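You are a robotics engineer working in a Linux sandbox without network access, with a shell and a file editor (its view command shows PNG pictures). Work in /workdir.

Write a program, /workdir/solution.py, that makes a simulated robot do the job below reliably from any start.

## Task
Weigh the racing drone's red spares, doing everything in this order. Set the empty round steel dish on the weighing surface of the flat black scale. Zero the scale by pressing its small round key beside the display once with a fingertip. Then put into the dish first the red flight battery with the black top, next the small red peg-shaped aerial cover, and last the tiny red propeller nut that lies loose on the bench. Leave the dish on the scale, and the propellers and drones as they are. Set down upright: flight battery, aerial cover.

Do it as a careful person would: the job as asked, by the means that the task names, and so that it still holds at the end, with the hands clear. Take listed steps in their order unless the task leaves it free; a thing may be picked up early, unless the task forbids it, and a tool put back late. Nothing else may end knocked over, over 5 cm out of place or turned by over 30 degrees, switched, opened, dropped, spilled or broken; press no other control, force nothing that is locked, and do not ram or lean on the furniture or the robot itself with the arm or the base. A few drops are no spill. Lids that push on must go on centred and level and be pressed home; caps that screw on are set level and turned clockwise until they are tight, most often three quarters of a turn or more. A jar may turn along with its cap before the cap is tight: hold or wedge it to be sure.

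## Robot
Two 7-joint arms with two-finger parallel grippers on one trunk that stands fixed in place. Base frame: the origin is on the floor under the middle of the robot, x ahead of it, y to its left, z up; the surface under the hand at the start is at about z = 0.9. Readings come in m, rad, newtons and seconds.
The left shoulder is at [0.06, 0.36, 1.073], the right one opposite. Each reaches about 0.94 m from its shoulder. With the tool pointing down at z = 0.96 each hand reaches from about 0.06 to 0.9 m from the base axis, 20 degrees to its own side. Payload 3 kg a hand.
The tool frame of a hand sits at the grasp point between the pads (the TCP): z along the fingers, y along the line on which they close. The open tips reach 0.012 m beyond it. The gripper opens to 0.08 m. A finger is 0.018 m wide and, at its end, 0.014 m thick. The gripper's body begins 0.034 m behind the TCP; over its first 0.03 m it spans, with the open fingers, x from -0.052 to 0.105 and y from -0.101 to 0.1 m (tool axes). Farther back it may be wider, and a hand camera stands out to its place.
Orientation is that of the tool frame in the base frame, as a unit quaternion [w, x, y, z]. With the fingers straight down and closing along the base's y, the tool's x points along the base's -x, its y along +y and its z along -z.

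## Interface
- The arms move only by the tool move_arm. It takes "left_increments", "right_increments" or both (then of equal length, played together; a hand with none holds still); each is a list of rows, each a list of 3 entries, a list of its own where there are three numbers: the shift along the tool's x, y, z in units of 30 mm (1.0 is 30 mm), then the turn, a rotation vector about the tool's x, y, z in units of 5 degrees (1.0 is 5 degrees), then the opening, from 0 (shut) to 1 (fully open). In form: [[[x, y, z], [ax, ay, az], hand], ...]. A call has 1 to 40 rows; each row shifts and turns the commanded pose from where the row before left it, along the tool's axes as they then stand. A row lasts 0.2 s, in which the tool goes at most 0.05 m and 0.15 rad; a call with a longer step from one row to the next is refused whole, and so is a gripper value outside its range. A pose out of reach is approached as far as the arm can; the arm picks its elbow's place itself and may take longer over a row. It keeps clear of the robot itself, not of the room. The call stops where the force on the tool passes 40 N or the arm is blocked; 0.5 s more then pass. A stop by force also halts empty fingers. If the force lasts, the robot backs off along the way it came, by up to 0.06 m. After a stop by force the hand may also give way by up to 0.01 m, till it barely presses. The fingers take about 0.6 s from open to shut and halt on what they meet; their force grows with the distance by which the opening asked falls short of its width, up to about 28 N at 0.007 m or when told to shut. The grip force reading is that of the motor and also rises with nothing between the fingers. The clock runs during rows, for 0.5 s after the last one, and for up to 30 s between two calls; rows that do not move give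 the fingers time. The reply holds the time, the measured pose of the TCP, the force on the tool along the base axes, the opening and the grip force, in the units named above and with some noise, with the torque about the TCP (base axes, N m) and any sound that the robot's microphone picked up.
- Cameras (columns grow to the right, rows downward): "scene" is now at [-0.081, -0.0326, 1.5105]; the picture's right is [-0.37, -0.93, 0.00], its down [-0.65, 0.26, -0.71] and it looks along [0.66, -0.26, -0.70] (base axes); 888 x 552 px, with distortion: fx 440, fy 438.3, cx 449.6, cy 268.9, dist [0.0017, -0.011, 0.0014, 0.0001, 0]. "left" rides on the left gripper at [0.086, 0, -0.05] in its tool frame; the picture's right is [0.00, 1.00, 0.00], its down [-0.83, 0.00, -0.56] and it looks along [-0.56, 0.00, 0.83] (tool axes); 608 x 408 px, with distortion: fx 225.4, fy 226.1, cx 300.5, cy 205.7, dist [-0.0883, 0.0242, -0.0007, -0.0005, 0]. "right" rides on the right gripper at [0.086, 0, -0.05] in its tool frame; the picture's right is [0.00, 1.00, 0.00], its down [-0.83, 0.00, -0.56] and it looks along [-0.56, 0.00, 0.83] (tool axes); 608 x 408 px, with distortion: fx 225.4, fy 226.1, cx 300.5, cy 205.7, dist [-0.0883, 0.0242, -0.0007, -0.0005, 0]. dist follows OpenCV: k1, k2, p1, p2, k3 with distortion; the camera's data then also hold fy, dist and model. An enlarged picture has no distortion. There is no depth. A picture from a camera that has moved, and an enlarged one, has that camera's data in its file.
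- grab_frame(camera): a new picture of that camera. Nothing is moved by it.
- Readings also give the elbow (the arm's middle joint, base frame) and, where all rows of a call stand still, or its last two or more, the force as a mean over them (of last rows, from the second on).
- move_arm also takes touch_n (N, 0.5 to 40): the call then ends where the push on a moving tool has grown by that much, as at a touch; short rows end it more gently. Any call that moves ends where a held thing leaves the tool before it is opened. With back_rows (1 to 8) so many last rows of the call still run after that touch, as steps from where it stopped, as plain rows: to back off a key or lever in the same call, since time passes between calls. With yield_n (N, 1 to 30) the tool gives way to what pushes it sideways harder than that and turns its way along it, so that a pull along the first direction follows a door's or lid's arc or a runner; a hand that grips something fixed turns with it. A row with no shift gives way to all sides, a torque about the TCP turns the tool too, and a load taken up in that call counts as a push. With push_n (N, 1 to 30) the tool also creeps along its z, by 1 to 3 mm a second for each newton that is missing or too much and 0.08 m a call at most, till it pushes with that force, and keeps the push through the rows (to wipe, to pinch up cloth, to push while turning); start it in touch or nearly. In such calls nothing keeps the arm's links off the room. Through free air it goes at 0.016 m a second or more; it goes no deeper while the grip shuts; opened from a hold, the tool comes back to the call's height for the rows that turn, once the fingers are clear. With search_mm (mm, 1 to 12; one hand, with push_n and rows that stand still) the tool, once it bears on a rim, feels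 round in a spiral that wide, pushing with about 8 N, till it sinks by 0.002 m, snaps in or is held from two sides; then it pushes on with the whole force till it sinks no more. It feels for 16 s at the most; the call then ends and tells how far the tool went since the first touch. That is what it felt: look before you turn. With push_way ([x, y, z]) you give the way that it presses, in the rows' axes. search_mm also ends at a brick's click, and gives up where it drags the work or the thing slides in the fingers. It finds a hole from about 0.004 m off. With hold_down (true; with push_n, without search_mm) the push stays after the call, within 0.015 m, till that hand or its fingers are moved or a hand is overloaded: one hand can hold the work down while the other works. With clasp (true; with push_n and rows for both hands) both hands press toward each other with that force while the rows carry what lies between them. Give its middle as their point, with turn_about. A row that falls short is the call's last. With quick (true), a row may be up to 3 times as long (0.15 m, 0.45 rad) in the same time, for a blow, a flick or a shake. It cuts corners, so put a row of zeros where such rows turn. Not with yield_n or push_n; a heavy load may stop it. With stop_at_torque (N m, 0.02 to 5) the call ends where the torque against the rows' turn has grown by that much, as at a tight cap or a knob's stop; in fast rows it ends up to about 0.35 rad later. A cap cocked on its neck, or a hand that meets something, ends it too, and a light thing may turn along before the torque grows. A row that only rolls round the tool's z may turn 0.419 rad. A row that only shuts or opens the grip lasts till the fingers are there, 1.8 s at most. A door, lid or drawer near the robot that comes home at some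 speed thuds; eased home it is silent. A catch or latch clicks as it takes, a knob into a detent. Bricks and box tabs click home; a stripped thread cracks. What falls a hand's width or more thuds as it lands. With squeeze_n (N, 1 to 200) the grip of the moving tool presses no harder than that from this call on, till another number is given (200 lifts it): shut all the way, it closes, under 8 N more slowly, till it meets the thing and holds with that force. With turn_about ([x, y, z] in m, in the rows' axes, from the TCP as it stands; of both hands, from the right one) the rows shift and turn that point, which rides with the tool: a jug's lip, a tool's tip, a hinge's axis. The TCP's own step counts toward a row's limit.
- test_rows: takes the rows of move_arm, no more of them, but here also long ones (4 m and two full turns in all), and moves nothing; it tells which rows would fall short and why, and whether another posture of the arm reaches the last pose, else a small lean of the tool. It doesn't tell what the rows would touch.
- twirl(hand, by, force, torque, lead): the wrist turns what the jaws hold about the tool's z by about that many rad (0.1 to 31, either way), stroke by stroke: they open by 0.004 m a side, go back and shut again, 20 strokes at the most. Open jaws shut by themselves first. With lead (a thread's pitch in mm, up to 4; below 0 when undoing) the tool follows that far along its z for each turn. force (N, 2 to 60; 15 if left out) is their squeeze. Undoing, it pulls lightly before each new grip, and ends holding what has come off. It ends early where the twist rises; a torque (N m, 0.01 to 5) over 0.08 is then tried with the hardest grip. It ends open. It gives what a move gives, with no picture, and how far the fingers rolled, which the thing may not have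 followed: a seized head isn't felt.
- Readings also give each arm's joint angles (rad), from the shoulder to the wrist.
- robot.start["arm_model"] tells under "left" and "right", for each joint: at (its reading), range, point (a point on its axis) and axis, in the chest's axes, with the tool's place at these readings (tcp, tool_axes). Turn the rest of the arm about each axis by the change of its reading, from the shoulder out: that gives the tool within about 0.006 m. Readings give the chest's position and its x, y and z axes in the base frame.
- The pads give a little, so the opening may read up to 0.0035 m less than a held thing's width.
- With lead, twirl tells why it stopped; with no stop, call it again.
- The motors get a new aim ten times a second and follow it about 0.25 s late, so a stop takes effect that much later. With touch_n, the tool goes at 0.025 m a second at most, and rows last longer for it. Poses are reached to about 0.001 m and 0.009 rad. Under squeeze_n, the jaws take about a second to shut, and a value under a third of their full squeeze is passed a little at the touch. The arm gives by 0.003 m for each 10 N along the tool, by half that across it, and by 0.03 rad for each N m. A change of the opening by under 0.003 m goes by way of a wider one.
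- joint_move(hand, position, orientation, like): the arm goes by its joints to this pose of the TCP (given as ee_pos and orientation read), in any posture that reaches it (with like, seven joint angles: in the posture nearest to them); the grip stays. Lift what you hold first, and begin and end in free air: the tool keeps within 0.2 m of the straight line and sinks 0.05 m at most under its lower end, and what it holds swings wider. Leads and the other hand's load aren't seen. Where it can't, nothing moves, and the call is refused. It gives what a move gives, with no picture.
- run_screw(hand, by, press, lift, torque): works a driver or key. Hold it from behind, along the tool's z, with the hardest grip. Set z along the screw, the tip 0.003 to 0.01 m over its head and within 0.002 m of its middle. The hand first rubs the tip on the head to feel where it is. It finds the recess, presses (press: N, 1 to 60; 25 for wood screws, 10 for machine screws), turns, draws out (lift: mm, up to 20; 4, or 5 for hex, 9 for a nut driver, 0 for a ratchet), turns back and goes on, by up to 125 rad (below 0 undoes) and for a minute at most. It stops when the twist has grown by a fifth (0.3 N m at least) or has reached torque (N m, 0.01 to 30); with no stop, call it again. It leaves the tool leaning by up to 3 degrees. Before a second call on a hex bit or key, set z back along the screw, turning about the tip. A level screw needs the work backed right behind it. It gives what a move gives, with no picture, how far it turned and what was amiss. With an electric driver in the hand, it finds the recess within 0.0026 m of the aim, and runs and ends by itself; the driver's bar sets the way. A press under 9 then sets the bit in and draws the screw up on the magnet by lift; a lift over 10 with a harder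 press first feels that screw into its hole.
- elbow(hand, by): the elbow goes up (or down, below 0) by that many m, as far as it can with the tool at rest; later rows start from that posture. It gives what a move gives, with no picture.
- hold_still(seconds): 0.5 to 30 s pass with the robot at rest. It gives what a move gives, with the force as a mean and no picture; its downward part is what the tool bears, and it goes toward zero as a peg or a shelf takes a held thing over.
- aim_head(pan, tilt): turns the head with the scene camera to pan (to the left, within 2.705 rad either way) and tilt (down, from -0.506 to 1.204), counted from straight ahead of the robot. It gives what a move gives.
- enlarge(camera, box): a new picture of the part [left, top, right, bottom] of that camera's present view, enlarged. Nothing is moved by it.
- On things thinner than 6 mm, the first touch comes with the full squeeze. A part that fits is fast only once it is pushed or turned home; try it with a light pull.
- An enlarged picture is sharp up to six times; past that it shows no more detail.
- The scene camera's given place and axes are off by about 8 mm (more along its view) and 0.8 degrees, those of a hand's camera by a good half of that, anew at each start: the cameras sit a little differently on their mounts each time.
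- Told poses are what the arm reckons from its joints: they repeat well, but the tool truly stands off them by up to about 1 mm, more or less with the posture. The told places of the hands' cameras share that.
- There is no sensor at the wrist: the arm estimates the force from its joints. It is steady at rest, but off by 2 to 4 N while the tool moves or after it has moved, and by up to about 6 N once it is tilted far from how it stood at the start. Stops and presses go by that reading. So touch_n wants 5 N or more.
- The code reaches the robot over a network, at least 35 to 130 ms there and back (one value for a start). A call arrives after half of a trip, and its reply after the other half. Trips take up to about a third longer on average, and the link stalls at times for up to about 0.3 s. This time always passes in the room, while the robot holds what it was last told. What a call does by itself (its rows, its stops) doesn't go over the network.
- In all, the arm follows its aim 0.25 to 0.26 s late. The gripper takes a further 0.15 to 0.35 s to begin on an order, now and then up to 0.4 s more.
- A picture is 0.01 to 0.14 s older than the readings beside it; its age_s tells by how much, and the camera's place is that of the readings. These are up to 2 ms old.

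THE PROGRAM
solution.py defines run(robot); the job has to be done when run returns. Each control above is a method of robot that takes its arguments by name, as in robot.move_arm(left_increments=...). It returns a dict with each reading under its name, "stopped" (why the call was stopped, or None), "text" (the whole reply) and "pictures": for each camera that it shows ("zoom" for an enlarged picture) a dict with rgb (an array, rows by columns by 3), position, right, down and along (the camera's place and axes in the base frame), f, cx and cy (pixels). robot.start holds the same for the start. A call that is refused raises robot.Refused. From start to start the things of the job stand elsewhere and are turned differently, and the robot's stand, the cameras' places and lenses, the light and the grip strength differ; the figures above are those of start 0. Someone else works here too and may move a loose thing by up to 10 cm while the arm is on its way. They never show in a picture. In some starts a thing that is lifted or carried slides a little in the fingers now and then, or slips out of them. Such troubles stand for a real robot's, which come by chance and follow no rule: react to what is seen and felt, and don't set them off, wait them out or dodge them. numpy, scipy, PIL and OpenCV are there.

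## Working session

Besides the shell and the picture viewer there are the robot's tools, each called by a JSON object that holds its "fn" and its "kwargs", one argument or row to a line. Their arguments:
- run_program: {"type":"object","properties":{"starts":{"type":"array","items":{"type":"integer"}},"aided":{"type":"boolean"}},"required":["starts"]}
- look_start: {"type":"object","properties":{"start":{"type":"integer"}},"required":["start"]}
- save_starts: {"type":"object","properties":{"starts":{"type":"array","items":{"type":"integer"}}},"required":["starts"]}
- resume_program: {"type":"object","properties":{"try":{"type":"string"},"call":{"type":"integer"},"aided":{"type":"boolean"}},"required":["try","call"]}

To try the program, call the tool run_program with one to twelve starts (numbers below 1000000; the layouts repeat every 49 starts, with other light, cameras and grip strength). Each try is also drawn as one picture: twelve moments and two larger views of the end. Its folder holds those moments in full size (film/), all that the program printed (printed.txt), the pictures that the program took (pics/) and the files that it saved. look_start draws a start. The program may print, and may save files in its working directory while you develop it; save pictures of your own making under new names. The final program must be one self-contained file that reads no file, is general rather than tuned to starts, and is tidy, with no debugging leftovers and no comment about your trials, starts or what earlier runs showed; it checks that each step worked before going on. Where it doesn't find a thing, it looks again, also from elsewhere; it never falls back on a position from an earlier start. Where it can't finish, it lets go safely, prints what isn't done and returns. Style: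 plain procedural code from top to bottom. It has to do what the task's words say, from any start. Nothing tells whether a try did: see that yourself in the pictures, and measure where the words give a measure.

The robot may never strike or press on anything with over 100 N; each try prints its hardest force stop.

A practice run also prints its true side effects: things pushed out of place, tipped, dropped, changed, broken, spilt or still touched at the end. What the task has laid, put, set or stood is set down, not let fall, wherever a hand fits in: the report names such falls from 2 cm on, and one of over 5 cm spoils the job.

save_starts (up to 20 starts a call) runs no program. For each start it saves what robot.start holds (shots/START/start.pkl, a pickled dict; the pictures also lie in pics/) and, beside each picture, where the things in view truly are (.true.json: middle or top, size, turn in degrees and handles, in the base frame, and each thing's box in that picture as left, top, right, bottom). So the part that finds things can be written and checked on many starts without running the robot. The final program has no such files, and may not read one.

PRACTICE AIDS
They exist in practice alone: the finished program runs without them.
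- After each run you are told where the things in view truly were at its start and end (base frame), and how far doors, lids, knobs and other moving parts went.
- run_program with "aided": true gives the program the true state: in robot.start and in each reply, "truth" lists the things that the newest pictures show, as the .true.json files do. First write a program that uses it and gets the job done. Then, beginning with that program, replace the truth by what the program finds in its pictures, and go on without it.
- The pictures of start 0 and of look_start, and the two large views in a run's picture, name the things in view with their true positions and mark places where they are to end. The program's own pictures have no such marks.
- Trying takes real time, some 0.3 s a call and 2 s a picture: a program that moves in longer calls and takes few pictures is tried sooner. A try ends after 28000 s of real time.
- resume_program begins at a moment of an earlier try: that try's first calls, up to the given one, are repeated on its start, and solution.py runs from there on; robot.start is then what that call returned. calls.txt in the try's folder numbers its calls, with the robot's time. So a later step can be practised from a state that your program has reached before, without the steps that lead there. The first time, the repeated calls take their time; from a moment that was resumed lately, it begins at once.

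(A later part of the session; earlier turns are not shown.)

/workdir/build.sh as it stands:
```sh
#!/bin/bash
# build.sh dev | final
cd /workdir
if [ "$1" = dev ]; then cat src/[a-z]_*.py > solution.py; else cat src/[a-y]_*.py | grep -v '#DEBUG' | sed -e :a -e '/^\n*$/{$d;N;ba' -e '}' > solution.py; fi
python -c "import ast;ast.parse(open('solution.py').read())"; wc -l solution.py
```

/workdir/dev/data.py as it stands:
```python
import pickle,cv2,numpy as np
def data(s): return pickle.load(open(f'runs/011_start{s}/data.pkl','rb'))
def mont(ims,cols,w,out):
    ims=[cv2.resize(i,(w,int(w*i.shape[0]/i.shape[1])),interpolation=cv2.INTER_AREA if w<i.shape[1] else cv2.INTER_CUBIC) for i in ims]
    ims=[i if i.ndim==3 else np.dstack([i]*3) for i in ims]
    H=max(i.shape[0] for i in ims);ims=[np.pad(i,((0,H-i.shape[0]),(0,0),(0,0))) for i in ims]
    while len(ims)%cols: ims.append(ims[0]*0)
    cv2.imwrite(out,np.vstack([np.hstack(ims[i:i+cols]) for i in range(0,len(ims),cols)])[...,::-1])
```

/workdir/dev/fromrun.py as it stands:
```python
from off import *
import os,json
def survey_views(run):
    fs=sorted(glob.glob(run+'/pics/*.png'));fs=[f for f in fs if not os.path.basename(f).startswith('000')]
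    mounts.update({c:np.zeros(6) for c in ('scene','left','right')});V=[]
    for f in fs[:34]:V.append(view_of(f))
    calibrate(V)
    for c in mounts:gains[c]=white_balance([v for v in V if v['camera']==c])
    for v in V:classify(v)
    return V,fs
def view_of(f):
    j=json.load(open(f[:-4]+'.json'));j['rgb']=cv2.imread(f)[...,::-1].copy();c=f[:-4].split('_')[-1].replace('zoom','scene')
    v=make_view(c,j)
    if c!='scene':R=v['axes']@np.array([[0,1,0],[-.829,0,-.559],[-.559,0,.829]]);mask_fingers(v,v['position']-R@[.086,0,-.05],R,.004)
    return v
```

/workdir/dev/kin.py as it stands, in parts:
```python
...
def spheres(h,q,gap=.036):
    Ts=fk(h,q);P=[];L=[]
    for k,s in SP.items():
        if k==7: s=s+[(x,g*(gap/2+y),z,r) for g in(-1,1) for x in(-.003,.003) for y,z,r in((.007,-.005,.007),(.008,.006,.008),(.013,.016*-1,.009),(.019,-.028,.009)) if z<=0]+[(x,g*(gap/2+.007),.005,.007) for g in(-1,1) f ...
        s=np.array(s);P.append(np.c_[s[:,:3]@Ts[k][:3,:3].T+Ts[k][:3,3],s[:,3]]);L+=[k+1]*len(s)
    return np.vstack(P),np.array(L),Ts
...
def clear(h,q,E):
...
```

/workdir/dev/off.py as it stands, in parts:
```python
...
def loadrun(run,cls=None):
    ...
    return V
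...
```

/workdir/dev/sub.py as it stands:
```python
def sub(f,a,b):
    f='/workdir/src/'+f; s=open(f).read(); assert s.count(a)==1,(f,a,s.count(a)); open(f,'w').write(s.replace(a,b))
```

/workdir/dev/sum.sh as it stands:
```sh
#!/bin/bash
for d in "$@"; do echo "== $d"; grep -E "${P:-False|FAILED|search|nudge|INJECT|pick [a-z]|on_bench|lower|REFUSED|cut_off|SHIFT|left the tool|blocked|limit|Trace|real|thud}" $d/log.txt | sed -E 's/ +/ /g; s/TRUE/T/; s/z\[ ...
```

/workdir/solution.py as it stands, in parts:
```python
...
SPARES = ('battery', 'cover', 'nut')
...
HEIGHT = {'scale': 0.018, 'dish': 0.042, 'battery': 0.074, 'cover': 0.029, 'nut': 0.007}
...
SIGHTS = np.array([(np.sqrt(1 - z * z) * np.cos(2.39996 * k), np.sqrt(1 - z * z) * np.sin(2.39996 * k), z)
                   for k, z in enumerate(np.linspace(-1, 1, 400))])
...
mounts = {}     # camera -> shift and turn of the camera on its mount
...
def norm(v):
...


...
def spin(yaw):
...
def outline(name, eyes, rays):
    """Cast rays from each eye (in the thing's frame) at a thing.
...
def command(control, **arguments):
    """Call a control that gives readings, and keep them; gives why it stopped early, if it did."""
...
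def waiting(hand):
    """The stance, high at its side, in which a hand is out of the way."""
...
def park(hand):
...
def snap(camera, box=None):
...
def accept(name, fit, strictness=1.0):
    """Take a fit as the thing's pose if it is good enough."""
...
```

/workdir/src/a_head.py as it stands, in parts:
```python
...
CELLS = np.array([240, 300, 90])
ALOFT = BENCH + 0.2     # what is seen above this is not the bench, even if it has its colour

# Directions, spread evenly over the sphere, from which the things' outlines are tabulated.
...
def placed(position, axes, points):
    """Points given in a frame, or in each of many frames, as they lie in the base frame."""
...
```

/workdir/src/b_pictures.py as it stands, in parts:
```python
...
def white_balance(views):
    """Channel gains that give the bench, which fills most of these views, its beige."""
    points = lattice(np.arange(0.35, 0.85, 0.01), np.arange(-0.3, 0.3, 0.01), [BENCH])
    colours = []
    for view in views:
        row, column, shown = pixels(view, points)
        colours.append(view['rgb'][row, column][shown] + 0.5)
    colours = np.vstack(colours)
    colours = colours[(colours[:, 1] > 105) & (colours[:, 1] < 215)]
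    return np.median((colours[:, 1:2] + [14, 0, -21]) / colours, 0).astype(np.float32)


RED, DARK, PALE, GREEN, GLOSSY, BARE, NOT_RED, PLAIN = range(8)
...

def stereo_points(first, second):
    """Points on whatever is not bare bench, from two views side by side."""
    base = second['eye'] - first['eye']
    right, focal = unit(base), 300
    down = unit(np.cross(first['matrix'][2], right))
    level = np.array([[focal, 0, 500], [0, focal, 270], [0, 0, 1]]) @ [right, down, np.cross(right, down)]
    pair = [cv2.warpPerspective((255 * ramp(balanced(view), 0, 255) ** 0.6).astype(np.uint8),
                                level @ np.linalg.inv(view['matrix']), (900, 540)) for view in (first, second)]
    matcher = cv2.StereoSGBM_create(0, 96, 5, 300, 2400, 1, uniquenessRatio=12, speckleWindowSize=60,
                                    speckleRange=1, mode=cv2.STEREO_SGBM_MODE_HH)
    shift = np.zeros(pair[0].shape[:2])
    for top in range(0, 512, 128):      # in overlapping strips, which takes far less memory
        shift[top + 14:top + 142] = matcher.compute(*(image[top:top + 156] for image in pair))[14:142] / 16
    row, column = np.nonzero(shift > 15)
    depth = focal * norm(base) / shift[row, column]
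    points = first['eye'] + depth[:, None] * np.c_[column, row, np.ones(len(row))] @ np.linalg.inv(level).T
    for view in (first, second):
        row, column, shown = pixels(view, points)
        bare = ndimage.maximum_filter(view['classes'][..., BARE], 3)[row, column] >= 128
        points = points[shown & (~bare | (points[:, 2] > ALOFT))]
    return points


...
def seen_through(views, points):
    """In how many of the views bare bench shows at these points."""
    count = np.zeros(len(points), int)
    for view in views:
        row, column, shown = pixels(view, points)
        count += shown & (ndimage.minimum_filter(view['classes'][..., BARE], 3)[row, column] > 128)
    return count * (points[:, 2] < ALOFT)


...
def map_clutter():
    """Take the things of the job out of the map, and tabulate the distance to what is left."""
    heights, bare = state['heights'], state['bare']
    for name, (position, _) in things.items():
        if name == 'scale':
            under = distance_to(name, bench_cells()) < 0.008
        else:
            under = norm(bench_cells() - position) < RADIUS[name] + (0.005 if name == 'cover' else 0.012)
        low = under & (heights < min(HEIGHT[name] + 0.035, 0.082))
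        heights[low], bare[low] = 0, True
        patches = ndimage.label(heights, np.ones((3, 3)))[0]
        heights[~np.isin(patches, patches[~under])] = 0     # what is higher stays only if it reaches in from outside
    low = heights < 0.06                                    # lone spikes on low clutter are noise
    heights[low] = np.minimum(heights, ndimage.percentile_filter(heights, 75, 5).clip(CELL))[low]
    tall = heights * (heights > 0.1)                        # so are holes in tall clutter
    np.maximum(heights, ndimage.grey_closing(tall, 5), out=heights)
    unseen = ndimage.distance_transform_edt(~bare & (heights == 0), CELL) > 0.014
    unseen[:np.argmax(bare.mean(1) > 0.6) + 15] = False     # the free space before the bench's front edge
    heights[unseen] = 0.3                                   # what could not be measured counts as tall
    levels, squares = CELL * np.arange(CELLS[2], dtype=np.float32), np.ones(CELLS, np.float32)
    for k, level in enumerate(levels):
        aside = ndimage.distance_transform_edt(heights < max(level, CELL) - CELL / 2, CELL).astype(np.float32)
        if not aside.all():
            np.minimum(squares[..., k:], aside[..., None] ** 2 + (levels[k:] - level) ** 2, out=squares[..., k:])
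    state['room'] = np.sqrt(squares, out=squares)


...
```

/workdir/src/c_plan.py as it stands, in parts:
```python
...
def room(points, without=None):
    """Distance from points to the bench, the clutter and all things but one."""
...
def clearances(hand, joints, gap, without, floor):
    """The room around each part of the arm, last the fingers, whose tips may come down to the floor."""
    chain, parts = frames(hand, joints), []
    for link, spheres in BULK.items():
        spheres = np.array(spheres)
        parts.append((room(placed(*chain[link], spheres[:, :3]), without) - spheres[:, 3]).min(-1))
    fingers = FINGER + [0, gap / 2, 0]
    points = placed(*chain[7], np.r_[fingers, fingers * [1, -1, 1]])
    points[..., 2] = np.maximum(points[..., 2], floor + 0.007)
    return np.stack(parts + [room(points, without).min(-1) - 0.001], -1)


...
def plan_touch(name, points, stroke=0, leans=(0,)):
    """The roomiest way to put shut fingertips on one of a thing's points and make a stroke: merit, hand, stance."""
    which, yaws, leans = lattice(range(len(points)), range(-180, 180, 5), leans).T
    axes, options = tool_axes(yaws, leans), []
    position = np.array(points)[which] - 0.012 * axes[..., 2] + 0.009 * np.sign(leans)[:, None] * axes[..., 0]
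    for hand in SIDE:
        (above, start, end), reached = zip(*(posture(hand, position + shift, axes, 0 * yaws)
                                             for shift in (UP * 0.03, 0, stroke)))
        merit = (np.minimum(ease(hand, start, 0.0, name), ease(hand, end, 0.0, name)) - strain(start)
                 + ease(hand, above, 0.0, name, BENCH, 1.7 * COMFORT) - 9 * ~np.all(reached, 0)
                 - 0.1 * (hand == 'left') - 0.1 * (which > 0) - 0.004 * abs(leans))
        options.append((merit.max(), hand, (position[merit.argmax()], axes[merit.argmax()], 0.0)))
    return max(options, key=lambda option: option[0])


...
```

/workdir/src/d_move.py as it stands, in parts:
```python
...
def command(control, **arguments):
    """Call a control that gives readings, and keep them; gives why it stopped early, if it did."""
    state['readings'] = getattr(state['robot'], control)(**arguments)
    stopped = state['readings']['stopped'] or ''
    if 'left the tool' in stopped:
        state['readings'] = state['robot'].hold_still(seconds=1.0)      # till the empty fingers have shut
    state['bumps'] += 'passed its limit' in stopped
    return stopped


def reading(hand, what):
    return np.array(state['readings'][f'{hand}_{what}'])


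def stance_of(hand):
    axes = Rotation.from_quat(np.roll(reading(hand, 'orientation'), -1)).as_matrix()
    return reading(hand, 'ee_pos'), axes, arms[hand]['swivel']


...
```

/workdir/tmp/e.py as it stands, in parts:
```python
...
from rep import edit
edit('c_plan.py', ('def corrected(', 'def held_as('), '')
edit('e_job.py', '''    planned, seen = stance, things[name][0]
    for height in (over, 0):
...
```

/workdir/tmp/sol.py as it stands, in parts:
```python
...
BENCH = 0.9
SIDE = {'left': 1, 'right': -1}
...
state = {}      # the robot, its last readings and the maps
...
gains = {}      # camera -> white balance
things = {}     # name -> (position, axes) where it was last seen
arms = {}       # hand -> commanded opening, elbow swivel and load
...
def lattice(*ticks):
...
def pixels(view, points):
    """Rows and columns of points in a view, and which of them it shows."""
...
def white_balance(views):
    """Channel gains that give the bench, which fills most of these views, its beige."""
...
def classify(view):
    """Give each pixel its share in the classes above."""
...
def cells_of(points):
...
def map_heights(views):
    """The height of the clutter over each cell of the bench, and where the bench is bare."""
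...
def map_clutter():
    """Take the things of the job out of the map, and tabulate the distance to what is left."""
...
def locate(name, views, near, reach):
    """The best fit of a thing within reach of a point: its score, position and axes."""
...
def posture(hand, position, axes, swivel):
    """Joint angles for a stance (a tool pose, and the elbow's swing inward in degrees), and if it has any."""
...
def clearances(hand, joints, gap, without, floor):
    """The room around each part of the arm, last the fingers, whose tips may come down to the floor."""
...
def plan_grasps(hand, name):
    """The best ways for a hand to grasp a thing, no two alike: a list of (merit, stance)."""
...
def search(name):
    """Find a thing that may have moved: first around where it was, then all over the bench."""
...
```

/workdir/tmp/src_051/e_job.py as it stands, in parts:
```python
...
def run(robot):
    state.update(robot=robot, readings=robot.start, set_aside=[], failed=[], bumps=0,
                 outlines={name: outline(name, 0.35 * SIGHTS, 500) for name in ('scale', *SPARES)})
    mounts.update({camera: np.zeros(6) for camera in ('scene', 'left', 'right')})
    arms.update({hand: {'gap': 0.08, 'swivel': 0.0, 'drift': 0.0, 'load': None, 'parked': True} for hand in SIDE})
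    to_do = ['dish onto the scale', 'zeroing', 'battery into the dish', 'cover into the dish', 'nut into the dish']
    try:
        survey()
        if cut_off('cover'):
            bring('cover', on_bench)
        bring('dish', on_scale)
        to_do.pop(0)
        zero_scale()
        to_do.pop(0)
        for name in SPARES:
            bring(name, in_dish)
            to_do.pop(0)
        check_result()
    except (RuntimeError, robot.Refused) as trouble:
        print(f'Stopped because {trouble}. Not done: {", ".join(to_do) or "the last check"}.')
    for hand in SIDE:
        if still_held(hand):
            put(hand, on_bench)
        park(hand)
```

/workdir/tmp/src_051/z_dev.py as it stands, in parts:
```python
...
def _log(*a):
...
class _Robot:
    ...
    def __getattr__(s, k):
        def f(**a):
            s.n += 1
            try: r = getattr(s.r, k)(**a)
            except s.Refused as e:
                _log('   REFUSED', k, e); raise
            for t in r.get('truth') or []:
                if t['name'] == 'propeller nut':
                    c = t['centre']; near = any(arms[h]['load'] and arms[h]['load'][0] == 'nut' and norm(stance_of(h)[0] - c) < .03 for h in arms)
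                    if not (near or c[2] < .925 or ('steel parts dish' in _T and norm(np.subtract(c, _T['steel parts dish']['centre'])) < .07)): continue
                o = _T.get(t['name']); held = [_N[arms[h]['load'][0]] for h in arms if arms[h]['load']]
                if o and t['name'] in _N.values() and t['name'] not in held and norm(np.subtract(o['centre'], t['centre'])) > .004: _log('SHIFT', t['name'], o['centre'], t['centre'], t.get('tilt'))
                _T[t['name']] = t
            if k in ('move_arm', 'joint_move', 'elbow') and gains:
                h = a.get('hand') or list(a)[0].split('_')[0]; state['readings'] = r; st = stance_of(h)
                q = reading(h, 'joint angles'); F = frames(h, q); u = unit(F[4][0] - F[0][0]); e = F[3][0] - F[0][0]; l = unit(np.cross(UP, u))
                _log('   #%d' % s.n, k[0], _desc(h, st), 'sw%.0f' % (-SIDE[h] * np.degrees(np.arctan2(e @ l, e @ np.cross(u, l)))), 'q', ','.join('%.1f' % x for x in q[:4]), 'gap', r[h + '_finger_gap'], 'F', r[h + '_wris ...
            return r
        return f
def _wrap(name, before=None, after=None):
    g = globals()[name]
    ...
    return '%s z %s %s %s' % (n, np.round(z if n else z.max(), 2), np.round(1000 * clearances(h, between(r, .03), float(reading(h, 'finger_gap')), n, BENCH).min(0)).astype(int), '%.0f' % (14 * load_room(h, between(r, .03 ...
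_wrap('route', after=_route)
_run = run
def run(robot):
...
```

```bash
cd /workdir && cat > dev/m45.py <<'E'
from off import *
import os
from multiprocessing import Pool
def one(a):
    run,k=a;cv2.setNumThreads(1)
    V=loadrun('runs/'+run,cls=[]); T=V[34][1]; A=[v[0] for v in V[:34]]
    for v in A[2:]:v['rgb']=(v['rgb']*k).clip(0,255).astype(np.uint8)
    for c in mounts:gains[c]=white_balance([v for v in A if v['camera']==c])
    for v in A:classify(v)
    views=A[2:];things.clear();things.update(V[34][2]);map_heights(views)
    X=lattice(np.arange(.3,1.0,.01),np.arange(-.3,.3,.01),[BENCH]);n=s=0
    for v in views:r,c,sh=pixels(v,X);n=n+sh;s=s+(sh&(v['rgb'][r,c].min(1)>238))
    out='%s x%.2f sat %.2f'%(run,k,((s>.6*n)&(n>1)).mean())
    f=locate('cover',A[:2]+views[::2],np.array([.62,0,.9]),.45);out+=' fit %.2f'%f[0]
    map_clutter()
    for h in SIDE:
        sol.rng=np.random.default_rng(0);G=plan_grasps(h,'cover')
        if G:m,st=max(G,key=lambda g:g[0]);out+=' %s %5.2f %s %s'%(h[0],m,(1000*(st[0]-things['cover'][0])).round(1),(1000*clearances(h,posture(h,*st)[0],.038,'cover',BENCH)).astype(int))
    im=cv2.applyColorMap((np.sqrt(state['heights']/.36)*255).clip(0,255).astype(np.uint8),cv2.COLORMAP_JET);c=cells_of(things['cover'][0]);cv2.circle(im,(int(c[1]),int(c[0])),3,(255,255,255))
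    return out,im[::-1,::-1]
R=[(r,k) for r,K in (('054_start1021',(1,1.1,1.2)),('044_start12',(1,1.2,1.35)),('045_start35',(1,1.2,1.35)),('045_start3',(1,1.2,1.35))) for k in K]
arms.update({h:{'padding':0.} for h in SIDE})
with Pool(2) as p:R=p.map(one,R)
print('\n'.join(r[0] for r in R));ims=[r[1] for r in R]
cv2.imwrite('tmp/a.png',np.vstack([np.hstack(ims[i:i+6]) for i in range(0,len(ims),6)]))
E
python dev/m45.py 2>&1 | tail -20
```

```text
054_start1021 x1.00 sat 0.23 fit 0.81 l  0.20 [-0.   0.1 26. ] [41 54 37 64 93 57  8  3] r -0.18 [ 3.2  0.1 25.7] [ 83  96  96 103  87  58   6   2]
054_start1021 x1.10 sat 0.26 fit 0.82 l -0.19 [ 0.7 -4.1 26. ] [ 27  31  10  66 130  92  20   2] r -0.33 [ 0.  -0.2 26. ] [79 87 68 90 73 37 18  1]
054_start1021 x1.20 sat 0.29 fit 0.83 l  0.01 [-4.3 -1.1 26. ] [ 33  41  15  79 112  68  18   3] r  0.03 [-4.3 -1.1 26. ] [ 83  97  89 106  91  79  17   3]
044_start12 x1.00 sat 0.00 fit 0.71 l -0.89 [-6.3  1.4 22.5] [82  9  9 34 27 44  5  6]
044_start12 x1.20 sat 0.03 fit 0.73 l -0.91 [-6.3  1.5 22.5] [82  9  9 33 25 41  5  2]
044_start12 x1.35 sat 0.12 fit 0.74 l -1.22 [-3.3  3.2 24.8] [77  4  4 26 33 23  2  1]
045_start35 x1.00 sat 0.00 fit 0.79 r -0.01 [-4.1 -1.5 25.9] [130  67  38  20  35  30  10   4]
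045_start35 x1.20 sat 0.09 fit 0.82 r -1.07 [ 0.  0. 26.] [126  51   7   8  23  24   0   0]
045_start35 x1.35 sat 0.13 fit 0.82 r -1.42 [-0.5 -0.2 25.9] [127  56  13   5  20  16  -2  -1]
045_start3 x1.00 sat 0.00 fit 0.73 l  0.54 [ 0.   0.  25.3] [91 53 25 48 57 47 14  6]
045_start3 x1.20 sat 0.01 fit 0.74 l  0.04 [-0.3  0.4 26. ] [85 37 19 29 71 49  9  4]
045_start3 x1.35 sat 0.10 fit 0.75 l -0.10 [ 0.  0. 26.] [35 35 12 23 73 44  7  2]
```

View /workdir/tmp/a.png

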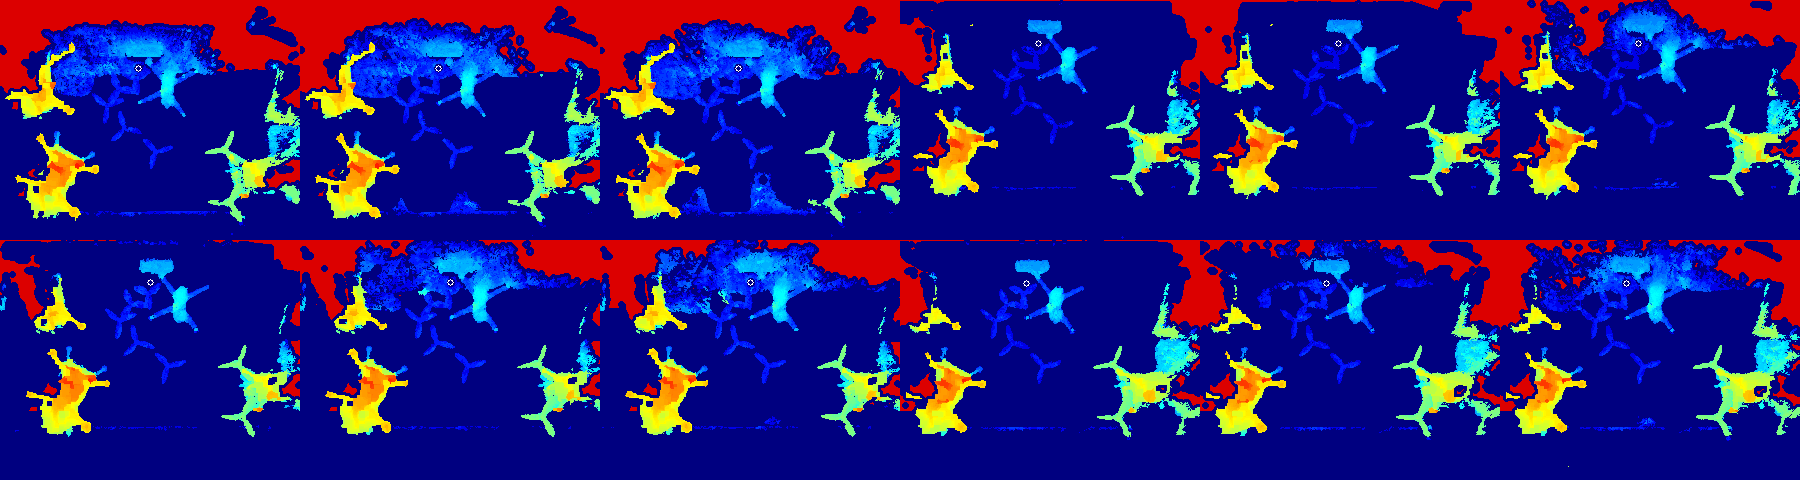

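```bash
cd /workdir/dev && python - <<'E'
from sub import sub
sub('a_head.py','''ALOFT = BENCH + 0.2     # what is seen above this is not the bench, even if it has its colour
''','')
sub('b_pictures.py','''        row, column, shown = pixels(view, points)
        bare = ndimage.maximum_filter(view['classes'][..., BARE], 3)[row, column] >= 128
        points = points[shown & (~bare | (points[:, 2] > ALOFT))]
''','''        points = points[pixels(view, points)[2] & (bareness(view, points) == 0)]
''')
sub('b_pictures.py','''def stereo_points(first, second):
''','''def bareness(view, points):
    """How many of the nine pixels at each point show bare bench.

    Low down, a patch too bright to have a colour counts too; high up, not even the bench's colour does.
    """
    row, column, shown = pixels(view, points)
    beige, glare = view['classes'][..., BARE] > 128, ndimage.grey_opening(view['rgb'][..., :2].min(-1), 9) > 225
    low, high = (ndimage.convolve(bare.astype(int), np.ones((3, 3), int)) for bare in (beige | glare, beige))
    height = points[:, 2] - BENCH
    return np.where(height < 0.06, low[row, column], high[row, column]) * (shown & (height < 0.2))


def stereo_points(first, second):
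''')
sub('b_pictures.py','''    count = np.zeros(len(points), int)
    for view in views:
        row, column, shown = pixels(view, points)
        count += shown & (ndimage.minimum_filter(view['classes'][..., BARE], 3)[row, column] > 128)
    return count * (points[:, 2] < ALOFT)
''','''    return sum(bareness(view, points) == 9 for view in views)
''')
# a blocked arm keeps farther off from then on
sub('d_move.py','''    state['bumps'] += 'passed its limit' in stopped
    return stopped
''','''    state['bumps'] += 'passed its limit' in stopped
    for hand in SIDE:
        if 'on something outside' in stopped and f'{hand} hand' in stopped and 'room' in state:
            keep_off(hand)
    return stopped


def keep_off(hand):
    """An arm has met something where the map shows room: from now on it counts as that much thicker."""
    spare = clearances(hand, reading(hand, 'joint angles'), 0.0, None, BENCH)[:4].min()
    arms[hand]['padding'] = min(arms[hand]['padding'] + max(spare, 0), 0.03)
''')
sub('c_plan.py','''        parts.append((room(placed(*chain[link], spheres[:, :3]), without) - spheres[:, 3]).min(-1))
''','''        radii = spheres[:, 3] + arms[hand]['padding'] * (link < 5)
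        parts.append((room(placed(*chain[link], spheres[:, :3]), without) - radii).min(-1))
''')
sub('e_job.py','''    arms.update({hand: {'gap': 0.08, 'swivel': 0.0, 'drift': 0.0, 'load': None, 'parked': True} for hand in SIDE})
''','''    for hand in SIDE:
        arms[hand] = {'gap': 0.08, 'swivel': 0.0, 'drift': 0.0, 'padding': 0.0, 'load': None, 'parked': True}
''')
E
cd .. && sed -i "s/;c=cells_of(things/;im[state['bare']\&(state['heights']==0)]=60;c=cells_of(things/" dev/m45.py && python dev/m45.py 2>&1 | tail -20
```

```text
054_start1021 x1.00 sat 0.23 fit 0.81 l  0.73 [ 0.  0. 26.] [ 42  54  30  79 120  95  16   6] r  0.69 [-0.   0.  25.4] [ 82 104  89  93  95  88  14   6]
054_start1021 x1.10 sat 0.26 fit 0.82 l  0.71 [ 0.  0. 26.] [ 40  50  28  79 121  81  22   6] r  0.67 [ 0.  0. 26.] [ 84 103  98  91  97  87  18   6]
054_start1021 x1.20 sat 0.29 fit 0.83 l  0.72 [ 0.  0. 26.] [ 33  37  30  75 123  95  19   6] r  0.71 [ 0.  0. 26.] [82 98 90 97 95 88 15  6]
044_start12 x1.00 sat 0.00 fit 0.71 l -0.89 [-6.3  1.4 22.5] [82  9  9 34 27 44  5  6]
044_start12 x1.20 sat 0.03 fit 0.73 l -0.88 [-6.3  1.6 22.6] [82 10  9 32 24 41  5  6]
044_start12 x1.35 sat 0.12 fit 0.74 l -0.89 [-6.3  1.7 22.5] [81 10  9 30 16 34  5  4]
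045_start35 x1.00 sat 0.00 fit 0.79 r -0.01 [-4.1 -1.5 25.9] [130  67  38  20  35  30  10   4]
045_start35 x1.20 sat 0.09 fit 0.82 r -0.05 [-4.3 -1.6 25.9] [130  68  34  19  35  30  10   4]
045_start35 x1.35 sat 0.13 fit 0.82 r -0.17 [-5.1 -2.3 23.7] [131  64  18  27  27  15   8   3]
045_start3 x1.00 sat 0.00 fit 0.72 l  0.54 [ 0.   0.  25.3] [91 53 25 48 57 47 14  6]
045_start3 x1.20 sat 0.01 fit 0.74 l  0.53 [ 0.   0.  25.5] [92 53 25 51 57 46 13  6]
045_start3 x1.35 sat 0.10 fit 0.75 l  0.53 [ 0.   0.  25.6] [34 52 25 46 56 49 14  6]
```

View /workdir/tmp/a.png

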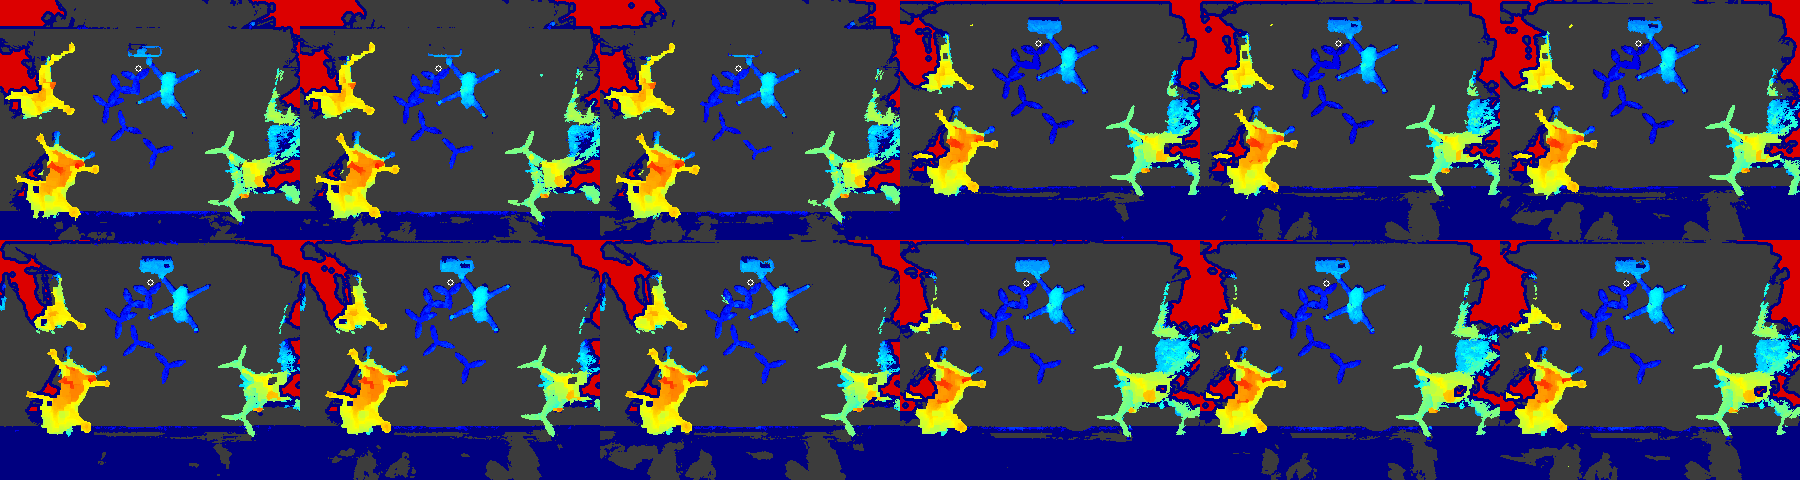

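```bash
cd /workdir/dev && python - <<'E'
from sub import sub
sub('b_pictures.py',"min(-1), 9) > 225","min(-1), 9) > 240")
sub('b_pictures.py','''    unseen[:np.argmax(bare.mean(1) > 0.6) + 15] = False     # the free space before the bench's front edge
''','''    front = np.argmax(bare.mean(1) > 0.6)                   # before the bench's front edge there is only free space
    unseen[:front + 15] = bare[:front] = False
''')
E
cd .. && python dev/m45.py 2>&1 | tail -20
```

```text
054_start1021 x1.00 sat 0.23 fit 0.81 l  0.73 [ 0.  0. 26.] [ 42  54  30  79 120  95  16   6] r  0.69 [ 0.   0.  25.2] [ 82 101  92  91  97  86  15   6]
054_start1021 x1.10 sat 0.26 fit 0.82 l  0.70 [ 0.  0. 26.] [ 39  48  33  78 122  93  21   6] r  0.65 [ 0.  0. 26.] [ 82  97  88  88 100  84  18   6]
054_start1021 x1.20 sat 0.29 fit 0.83 l  0.70 [ 0.  0. 26.] [ 40  50  28  79 121  95  22   6] r  0.67 [ 0.   0.  25.8] [81 99 89 91 97 86 19  5]
044_start12 x1.00 sat 0.00 fit 0.71 l -0.89 [-6.3  1.4 22.5] [82  9  9 34 27 44  5  6]
044_start12 x1.20 sat 0.03 fit 0.73 l -0.88 [-6.3  1.6 22.6] [82 10  9 32 24 41  5  6]
044_start12 x1.35 sat 0.12 fit 0.74 l -0.89 [-6.3  1.7 22.5] [81 10  9 30 16 34  5  4]
045_start35 x1.00 sat 0.00 fit 0.79 r -0.01 [-4.1 -1.5 25.9] [130  67  38  20  35  30  10   4]
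045_start35 x1.20 sat 0.09 fit 0.82 r -0.04 [-4.1 -1.5 26. ] [130  67  34  18  34  30  10   4]
045_start35 x1.35 sat 0.13 fit 0.82 r -0.32 [-4.3 -1.8 25.7] [129  61  12  39  31  16   6   2]
045_start3 x1.00 sat 0.00 fit 0.72 l  0.54 [ 0.   0.  25.3] [91 53 25 48 57 47 14  6]
045_start3 x1.20 sat 0.01 fit 0.74 l  0.53 [ 0.   0.  25.5] [92 53 25 51 57 46 13  6]
045_start3 x1.35 sat 0.10 fit 0.75 l  0.53 [ 0.   0.  25.6] [33 51 25 47 56 48 14  6]
```

View /workdir/tmp/a.png

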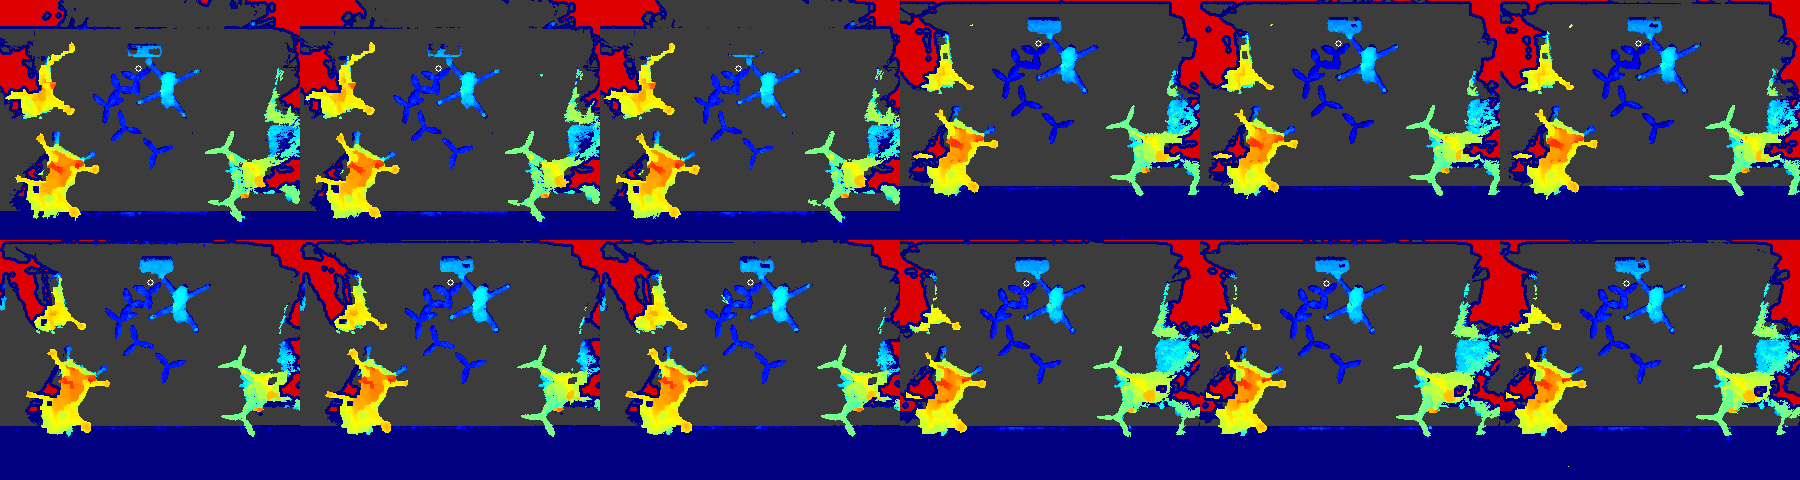

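```bash
cd /workdir && cat > dev/resume2.py <<'E'
# usage: resume2.py RUN 'python statements'   rebuilds the state from a run's pictures and appends a harness
from fromrun import *
import base64,zlib
run=sys.argv[1];cache='tmp/state_%s.pkl'%run
if not os.path.exists(cache):
    V,fs=survey_views('runs/'+run);state['outlines']={n:outline(n,SIGHTS*.35,500) for n in ('scale',*SPARES)};map_heights(V[2:])
    for n in HEIGHT:assert accept(n,locate(n,V[:2]+V[2::2],np.array([.62,0,.9]),.45))
    map_clutter();pickle.dump((dict(mounts),dict(gains),{k:state[k] for k in('heights','bare')},dict(things)),open(cache,'wb'))
blob=base64.b64encode(zlib.compress(open(cache,'rb').read())).decode()
os.system('./build.sh dev')
open('solution.py','a').write('''
import base64,zlib
def _at(n,x,y,z,yaw=0):things[n]=(np.array([x,y,z]),spin(yaw))
def _run(robot):
    m,g,maps,th=pickle.loads(zlib.decompress(base64.b64decode(%r)))
    state.update(robot=robot, readings=robot.start, set_aside=[], bumps=0, failed=[], outlines={name: outline(name, 0.35 * SIGHTS, 500) for name in ('scale',*SPARES)}, **maps)
    for h in SIDE:arms[h]={'gap':float(reading(h,'finger_gap')),'swivel':0.,'drift':0.,'padding':0.,'load':None,'parked':bool(norm(reading(h,'ee_pos')-waiting(h)[0])<.02)}
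    mounts.update(m);gains.update(g);things.update(th);command('hold_still',seconds=.5);state['head']=snap('scene');map_clutter()
    exec(%r)
    for h in SIDE:park(h)
'''%(blob,sys.argv[2]))
E
python dev/resume2.py 052_start1019 "_at('dish',.429,.006,.918);_at('battery',.400,.024,.932,29);_at('cover',.461,-.011,.932);_at('nut',.46,-.08,.96);search('nut');bring('nut',in_dish);check_result()"
```

```text
1703 solution.py
```

{"fn": "resume_program", "kwargs": {
  "try": "052_start1019",
  "call": 279,
  "aided": true
}}

```text
start 1019: the program ran to its end; ended at 632 s after 79 calls; force stops 0; side effects: none; picture: runs/056_start1019/film.png
truly, at the start (base frame, m): steel parts dish middle [0.47, -0.27, 0.921], turned -90.0 degrees; kitchen scale pan top [0.432, 0.01, 0.918], turned 90.0 degrees; kitchen scale tare button middle [0.524, 0.058, 0.919], slid to -0.0 (shut 0.0, open 0.002); flight battery middle [0.602, -0.282, 0.939], turned -49.0 degrees; dish top [0.47, -0.27, 0.914], turned -90.0 degrees; aerial cover middle [0.927, -0.027, 0.914], turned -90.0 degrees; propeller nut middle [0.477, -0.126, 0.903], turned -90.0 degrees; propeller nut middle [0.521, 0.151, 1.072], turned -90.0 degrees; research drone rear right motor middle [0.521, 0.151, 1.054], turned to -0.0 degrees (shut 0.0, open 360.0); propeller nut middle [0.389, -0.393, 0.993], turned -90.0 degrees; large anticlockwise propeller middle [0.372, -0.403, 0.986], turned -150.0 degrees; propeller nut middle [0.35, 0.233, 1.072], turned -90.0 degrees; survey drone front right motor middle [0.389, -0.393, 0.976], turned to 0.0 degrees (shut 0.0, open 360.0); propeller nut middle [0.598, -0.375, 0.993], turned -90.0 degrees; research drone front right motor middle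 [0.35, 0.233, 1.054], turned to -0.0 degrees (shut 0.0, open 360.0); large clockwise propeller middle [0.616, -0.383, 0.986], turned -22.0 degrees
truly, at the end (base frame, m): steel parts dish middle [0.418, 0.014, 0.939], turned -63.0 degrees; kitchen scale pan top [0.42, 0.018, 0.918], turned 91.0 degrees; kitchen scale tare button middle [0.51, 0.069, 0.919], slid to -0.0 (shut 0.0, open 0.002); flight battery middle [0.388, 0.033, 0.971], turned 30.0 degrees; dish top [0.418, 0.014, 0.932], turned -63.0 degrees; aerial cover middle [0.449, -0.003, 0.946], turned -169.0 degrees; propeller nut middle [0.425, -0.02, 0.936], turned 147.0 degrees; propeller nut middle [0.48, 0.462, 1.072], turned -90.0 degrees; research drone front left motor middle [0.48, 0.462, 1.054], turned to -0.0 degrees (shut 0.0, open 360.0); usb plug middle [0.398, 0.402, 1.019], turned -122.0 degrees; usb plug middle [0.375, 0.386, 1.017], turned -122.0 degrees; usb plug middle [0.362, 0.369, 1.016], turned -122.0 degrees; usb cable middle [0.359, 0.409, 0.997]; propeller nut middle [0.389, -0.393, 0.993], turned -90.0 degrees; propeller nut middle [0.35, 0.233, 1.072], turned -90.0 degrees; large anticlockwise propeller middle [0.372, -0.403, 0.986], turned -150.0 degrees
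truly, parts that move: kitchen scale tare button slides from 0 (shut) to 2 (open) mm: -0 at the start, -0 to 1.5 on the way, -0 at the end; research drone rear right motor turns from 0 (shut) to 360 (open) degrees: -0 at the start, -0 to -0 on the way, -0 at the end; survey drone front right motor turns from 0 (shut) to 360 (open) degrees: 0 at the start, 0 to 0 on the way, 0 at the end; research drone front right motor turns from 0 (shut) to 360 (open) degrees: -0 at the start, -0 to -0 on the way, -0 at the end; research drone front left motor turns from 0 (shut) to 360 (open) degrees: -0 at the start, -0 to -0 on the way, -0 at the end; survey drone front left motor turns from 0 (shut) to 360 (open) degrees: 0 at the start, 0 to 0 on the way, 0 at the end; research drone rear left motor turns from 0 (shut) to 360 (open) degrees: -0 at the start, -0 to -0 on the way, -0 at the end; second research drone front right motor turns from 0 (shut) to 360 (open) degrees: -0 at the start, -0 to -0 on the way, -0 at the end
```

```bash
cd /workdir && P='accept|FAILED|search|pick|lower|SHIFT|blocked|limit|Trace|END' bash dev/sum.sh runs/056_start1019;  python dev/resume2.py 052_start1021 "_at('dish',.331,.059,.918);_at('battery',.304,.075,.932,20);search('cover');bring('cover',in_dish)"; sed -n 192,197p runs/052_start1021/calls.txt
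```

```text
== runs/056_start1019
 470 search nut
 495 accept -> nut False 0.34 [0.387 0.018 0.935]  yaw 0 T [0.529, -0.06, 0.904] yaw -178.0 tilt 99 foot 0.896
 512 accept -> nut True 0.66 [ 0.532 -0.06 0.903]  yaw 0 T [0.529, -0.06, 0.904] yaw -178.0 tilt 99 foot 0.896
 512 pick nut r [0.5409, -0.0728, 0.913] y125 l-0 b0 s0 [185 269 227 112 93 47 7 2]
 529 accept -> nut True 0.75 [ 0.528 -0.062 0.903]  yaw 0 T [0.529, -0.06, 0.904] yaw -178.0 tilt 99 foot 0.896
 533 accept -> nut True 0.81 [ 0.527 -0.06 0.903]  yaw 0 T [0.529, -0.06, 0.904] yaw -178.0 tilt 99 foot 0.896
 536 SHIFT steel parts dish [0.429, 0.006, 0.939] [0.422, 0.012, 0.939] 0
 536 SHIFT flight battery [0.399, 0.027, 0.971] [0.392, 0.03, 0.971] 0
 536 SHIFT aerial cover [0.461, -0.011, 0.946] [0.454, -0.005, 0.946] 0
 536 SHIFT kitchen scale [0.45, 0.01, 0.909] [0.442, 0.016, 0.909] 0
 539 SHIFT aerial cover [0.454, -0.005, 0.946] [0.45, -0.005, 0.946] 0
 543 pick -> True
 547 lower [184 263 249 111 98 59 34 6]
 558 accept -> nut True 0.84 [ 0.476 -0.146 0.903]  yaw 0 T [0.476, -0.145, 0.904] yaw -156.0 tilt 99 foot 0.896
 558 pick nut l [0.4757, -0.1458, 0.9145] y-67 l11 b0 s0 [162 186 145 158 138 90 15 6]
 572 accept -> nut True 0.75 [ 0.477 -0.148 0.903]  yaw 0 T [0.476, -0.145, 0.904] yaw -156.0 tilt 99 foot 0.896
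 577 accept -> nut True 0.75 [ 0.477 -0.149 0.903]  yaw 0 T [0.476, -0.145, 0.904] yaw -156.0 tilt 99 foot 0.896
 584 pick -> True
 590 lower [168 224 185 172 174 48 7 3]
 601 accept -> nut True 0.72 [ 0.424 -0.023 0.935]  yaw 0 T [0.425, -0.02, 0.936] yaw 147.0 tilt 99 foot 0.928
 623 accept -> battery True 0.71 [0.39 0.029 0.969]  yaw 29 T [0.388, 0.033, 0.971] yaw 30.0 tilt 0 foot 0.932
 623 accept -> cover True 0.67 [ 0.448 -0.003 0.947]  yaw 0 T [0.449, -0.003, 0.946] yaw -169.0 tilt 0 foot 0.932
 623 accept -> nut True 0.68 [ 0.426 -0.02 0.935]  yaw 0 T [0.425, -0.02, 0.936] yaw 147.0 tilt 99 foot 0.928
 631 END scale T [0.438, 0.019, 0.909] yaw 91.0 tilt 0 foot 0.9
 631 END dish T [0.418, 0.014, 0.939] yaw -63.0 tilt 0 foot 0.918
 631 END battery T [0.388, 0.033, 0.971] yaw 30.0 tilt 0 foot 0.932
 631 END cover T [0.449, -0.003, 0.946] yaw -169.0 tilt 0 foot 0.932
 631 END nut T [0.425, -0.02, 0.936] yaw 147.0 tilt 99 foot 0.928
1703 solution.py
192 288.0 s move_arm
193 289.1 s hold_still
194 289.2 s grab_frame
195 289.4 s enlarge
196 292.0 s move_arm
197 297.9 s move_arm
```

{"fn": "resume_program", "kwargs": {
  "try": "052_start1021",
  "call": 195,
  "aided": true
}}

```text
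start 1021: the program ran to its end; ended at 413 s after 74 calls; force stops 0; side effects: none; picture: runs/057_start1021/film.png
truly, at the start (base frame, m): steel parts dish middle [0.37, -0.22, 0.921], turned -90.0 degrees; kitchen scale pan top [0.332, 0.06, 0.918], turned 90.0 degrees; kitchen scale tare button middle [0.424, 0.109, 0.919], slid to -0.0 (shut 0.0, open 0.002); flight battery middle [0.567, -0.191, 0.939], turned -22.0 degrees; dish top [0.37, -0.22, 0.914], turned -90.0 degrees; aerial cover middle [0.827, 0.024, 0.914], turned -90.0 degrees; propeller nut middle [0.377, -0.076, 0.903], turned -90.0 degrees; propeller nut middle [0.42, 0.2, 1.072], turned -91.0 degrees; propeller nut middle [0.499, -0.325, 0.993], turned -90.0 degrees; large clockwise propeller middle [0.517, -0.333, 0.986], turned -22.0 degrees; research drone rear right motor middle [0.42, 0.2, 1.054], turned to -0.0 degrees (shut 0.0, open 360.0); propeller nut middle [0.655, 0.302, 1.07], turned -90.0 degrees; survey drone front left motor middle [0.499, -0.325, 0.976], turned to 0.0 degrees (shut 0.0, open 360.0); second research drone front right motor middle [0.655, 0.302, 1.052], turned to -0.0 degrees (shut 0.0, open 360.0); propeller nut middle [0.813, -0.208, 0.936], turned -90.0 degrees; sensor frame middle [0.715, -0.593, 0.953], turned -90.0 degrees
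truly, at the end (base frame, m): steel parts dish middle [0.331, 0.059, 0.939], turned -60.0 degrees; kitchen scale pan top [0.332, 0.06, 0.918], turned 90.0 degrees; kitchen scale tare button middle [0.424, 0.109, 0.919], slid to -0.0 (shut 0.0, open 0.002); flight battery middle [0.303, 0.078, 0.971], turned 20.0 degrees; dish top [0.331, 0.059, 0.932], turned -60.0 degrees; aerial cover middle [0.368, 0.048, 0.946], turned 110.0 degrees; propeller nut middle [0.377, -0.076, 0.903], turned -90.0 degrees; propeller nut middle [0.382, 0.512, 1.072], turned -91.0 degrees; research drone front left motor middle [0.382, 0.512, 1.054], turned to 0.0 degrees (shut 0.0, open 360.0); propeller nut middle [0.546, 0.419, 1.072], turned -91.0 degrees; research drone rear left motor middle [0.546, 0.419, 1.054], turned to 0.0 degrees (shut 0.0, open 360.0); usb plug middle [0.299, 0.452, 1.019], turned -123.0 degrees; research drone middle [0.399, 0.356, 1.032], turned -91.0 degrees; usb cable middle [0.317, 0.474, 1.004]; usb plug middle [0.276, 0.436, 1.017], turned -122.0 degrees; propeller nut middle [0.25, 0.284, 1.072], turned -91.0 degrees
truly, parts that move: kitchen scale tare button slides from 0 (shut) to 2 (open) mm: -0 at the start, -0 to 1.5 on the way, -0 at the end; research drone rear right motor turns from 0 (shut) to 360 (open) degrees: -0 at the start, -0 to -0 on the way, -0 at the end; survey drone front left motor turns from 0 (shut) to 360 (open) degrees: 0 at the start, 0 to 0 on the way, 0 at the end; second research drone front right motor turns from 0 (shut) to 360 (open) degrees: -0 at the start, -0 to -0 on the way, -0 at the end; research drone front left motor turns from 0 (shut) to 360 (open) degrees: 0 at the start, 0 to 0 on the way, 0 at the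 end; research drone rear left motor turns from 0 (shut) to 360 (open) degrees: 0 at the start, 0 to 0 on the way, 0 at the end; research drone front right motor turns from 0 (shut) to 360 (open) degrees: -0 at the start, -0 to -0 on the way, -0 at the end; far racing drone front left motor turns from 0 (shut) to 360 (open) degrees: -0 at the start, -0 to -0 on the way, -0 at the end
```

```bash
cd /workdir && P='accept|FAILED|search|pick|lower|SHIFT|blocked|limit|Trace|END' bash dev/sum.sh runs/057_start1021
```

```text
== runs/057_start1021
 292 search cover
 320 accept -> cover True 0.84 [0.849 0.086 0.914]  yaw 0 T [0.85, 0.086, 0.914] yaw -91.0 tilt 0 foot 0.9
 320 pick cover l [0.8493, 0.0856, 0.92] y-38 l-20 b0 s45 [ 43 52 38 65 126 92 26 6]
 344 accept -> cover True 0.88 [0.85 0.086 0.914]  yaw 0 T [0.85, 0.086, 0.914] yaw -91.0 tilt 0 foot 0.9
 350 accept -> cover True 0.87 [0.851 0.085 0.914]  yaw 0 T [0.85, 0.086, 0.914] yaw -91.0 tilt 0 foot 0.9
 356 pick -> True
 372 lower [ 86 155 167 141 112 66 12 5]
 383 accept -> cover False 0.42 [0.375 0.043 0.942] z[ 0.4 0.9 -0.2] yaw -111 T [0.368, 0.048, 0.946] yaw 110.0 tilt 0 foot 0.932
 383 search cover
 406 accept -> cover True 0.69 [0.367 0.048 0.947]  yaw 0 T [0.368, 0.048, 0.946] yaw 110.0 tilt 0 foot 0.932
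 413 END scale T [0.35, 0.06, 0.909] yaw 90.0 tilt 0 foot 0.9
 413 END dish T [0.331, 0.059, 0.939] yaw -60.0 tilt 0 foot 0.918
 413 END battery T [0.303, 0.078, 0.971] yaw 20.0 tilt 0 foot 0.932
 413 END cover T [0.368, 0.048, 0.946] yaw 110.0 tilt 0 foot 0.932
 413 END nut T [0.377, -0.076, 0.903] yaw -90.0 tilt 0 foot 0.9
```

```bash
cd /workdir/dev && python - <<'E'
from sub import sub
sub('z_dev.py','''            return r
        return f
''','''                if 'room' in state:
                    c = clearances(h, q, 0.0, None, BENCH)[:6].min()
                    if c < .012: _log('TIGHT', h, '%.0f' % (1000 * c))
            return r
        return f
''')
sub('z_dev.py',"_wrap('route', after=_route)\n","_wrap('route', after=_route); _wrap('keep_off', after=lambda r, h: arms[h]['padding']); _wrap('untwist', lambda h: reading(h, 'joint angles'), lambda r, h: reading(h, 'joint angles'))\n")
E
cat > elb.py <<'E'
import glob,re,sys,numpy as np
for d in sys.argv[1:]:
    R={'l':[],'r':[]};L=open(d+'/log.txt').readlines()
    for l in L:
        m=re.search(r'#(\d+) (\w) (\w) \[(.*?)\] y(\S+) l(\S+) b(\S+) s(\S+) sw(\S+) q (\S+)',l)
        if m: R[m[3]].append([int(m[1]),float(m[8]),float(m[9])]+[float(x) for x in m[10].split(',')]+[float(x) for x in m[4].split(',')])
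    o=d.split('/')[1]
    for h in 'lr':
        A=np.array(R[h])
        if len(A):k=abs(A[:,2]-A[:,1]).argmax();o+=' | %s q1 %.1f dsw %3.0f #%d'%(h,abs(A[:,3]).max(),A[k,2]-A[k,1],A[k,0])
    print(o,'| elbow',sum(bool(re.search(r'#\d+ e ',l)) for l in L),'tight',[int(l.split()[-1]) for l in L if 'TIGHT' in l][:12],'blocked',sum('blocked' in l for l in L),'refused',sum('REFUSED' in l for l in L))
E
cd .. && python dev/resume2.py 052_start1019 "_at('dish',.429,.006,.918);_at('battery',.400,.024,.932,29);_at('cover',.461,-.011,.932);_at('nut',.46,-.08,.96)
for y in (-.25,.15):views_around(np.array([.8,y,.9]))
FOUND['nut']=(2,2)
try:search('nut')
except RuntimeError:pass"
```

```text
1706 solution.py
```

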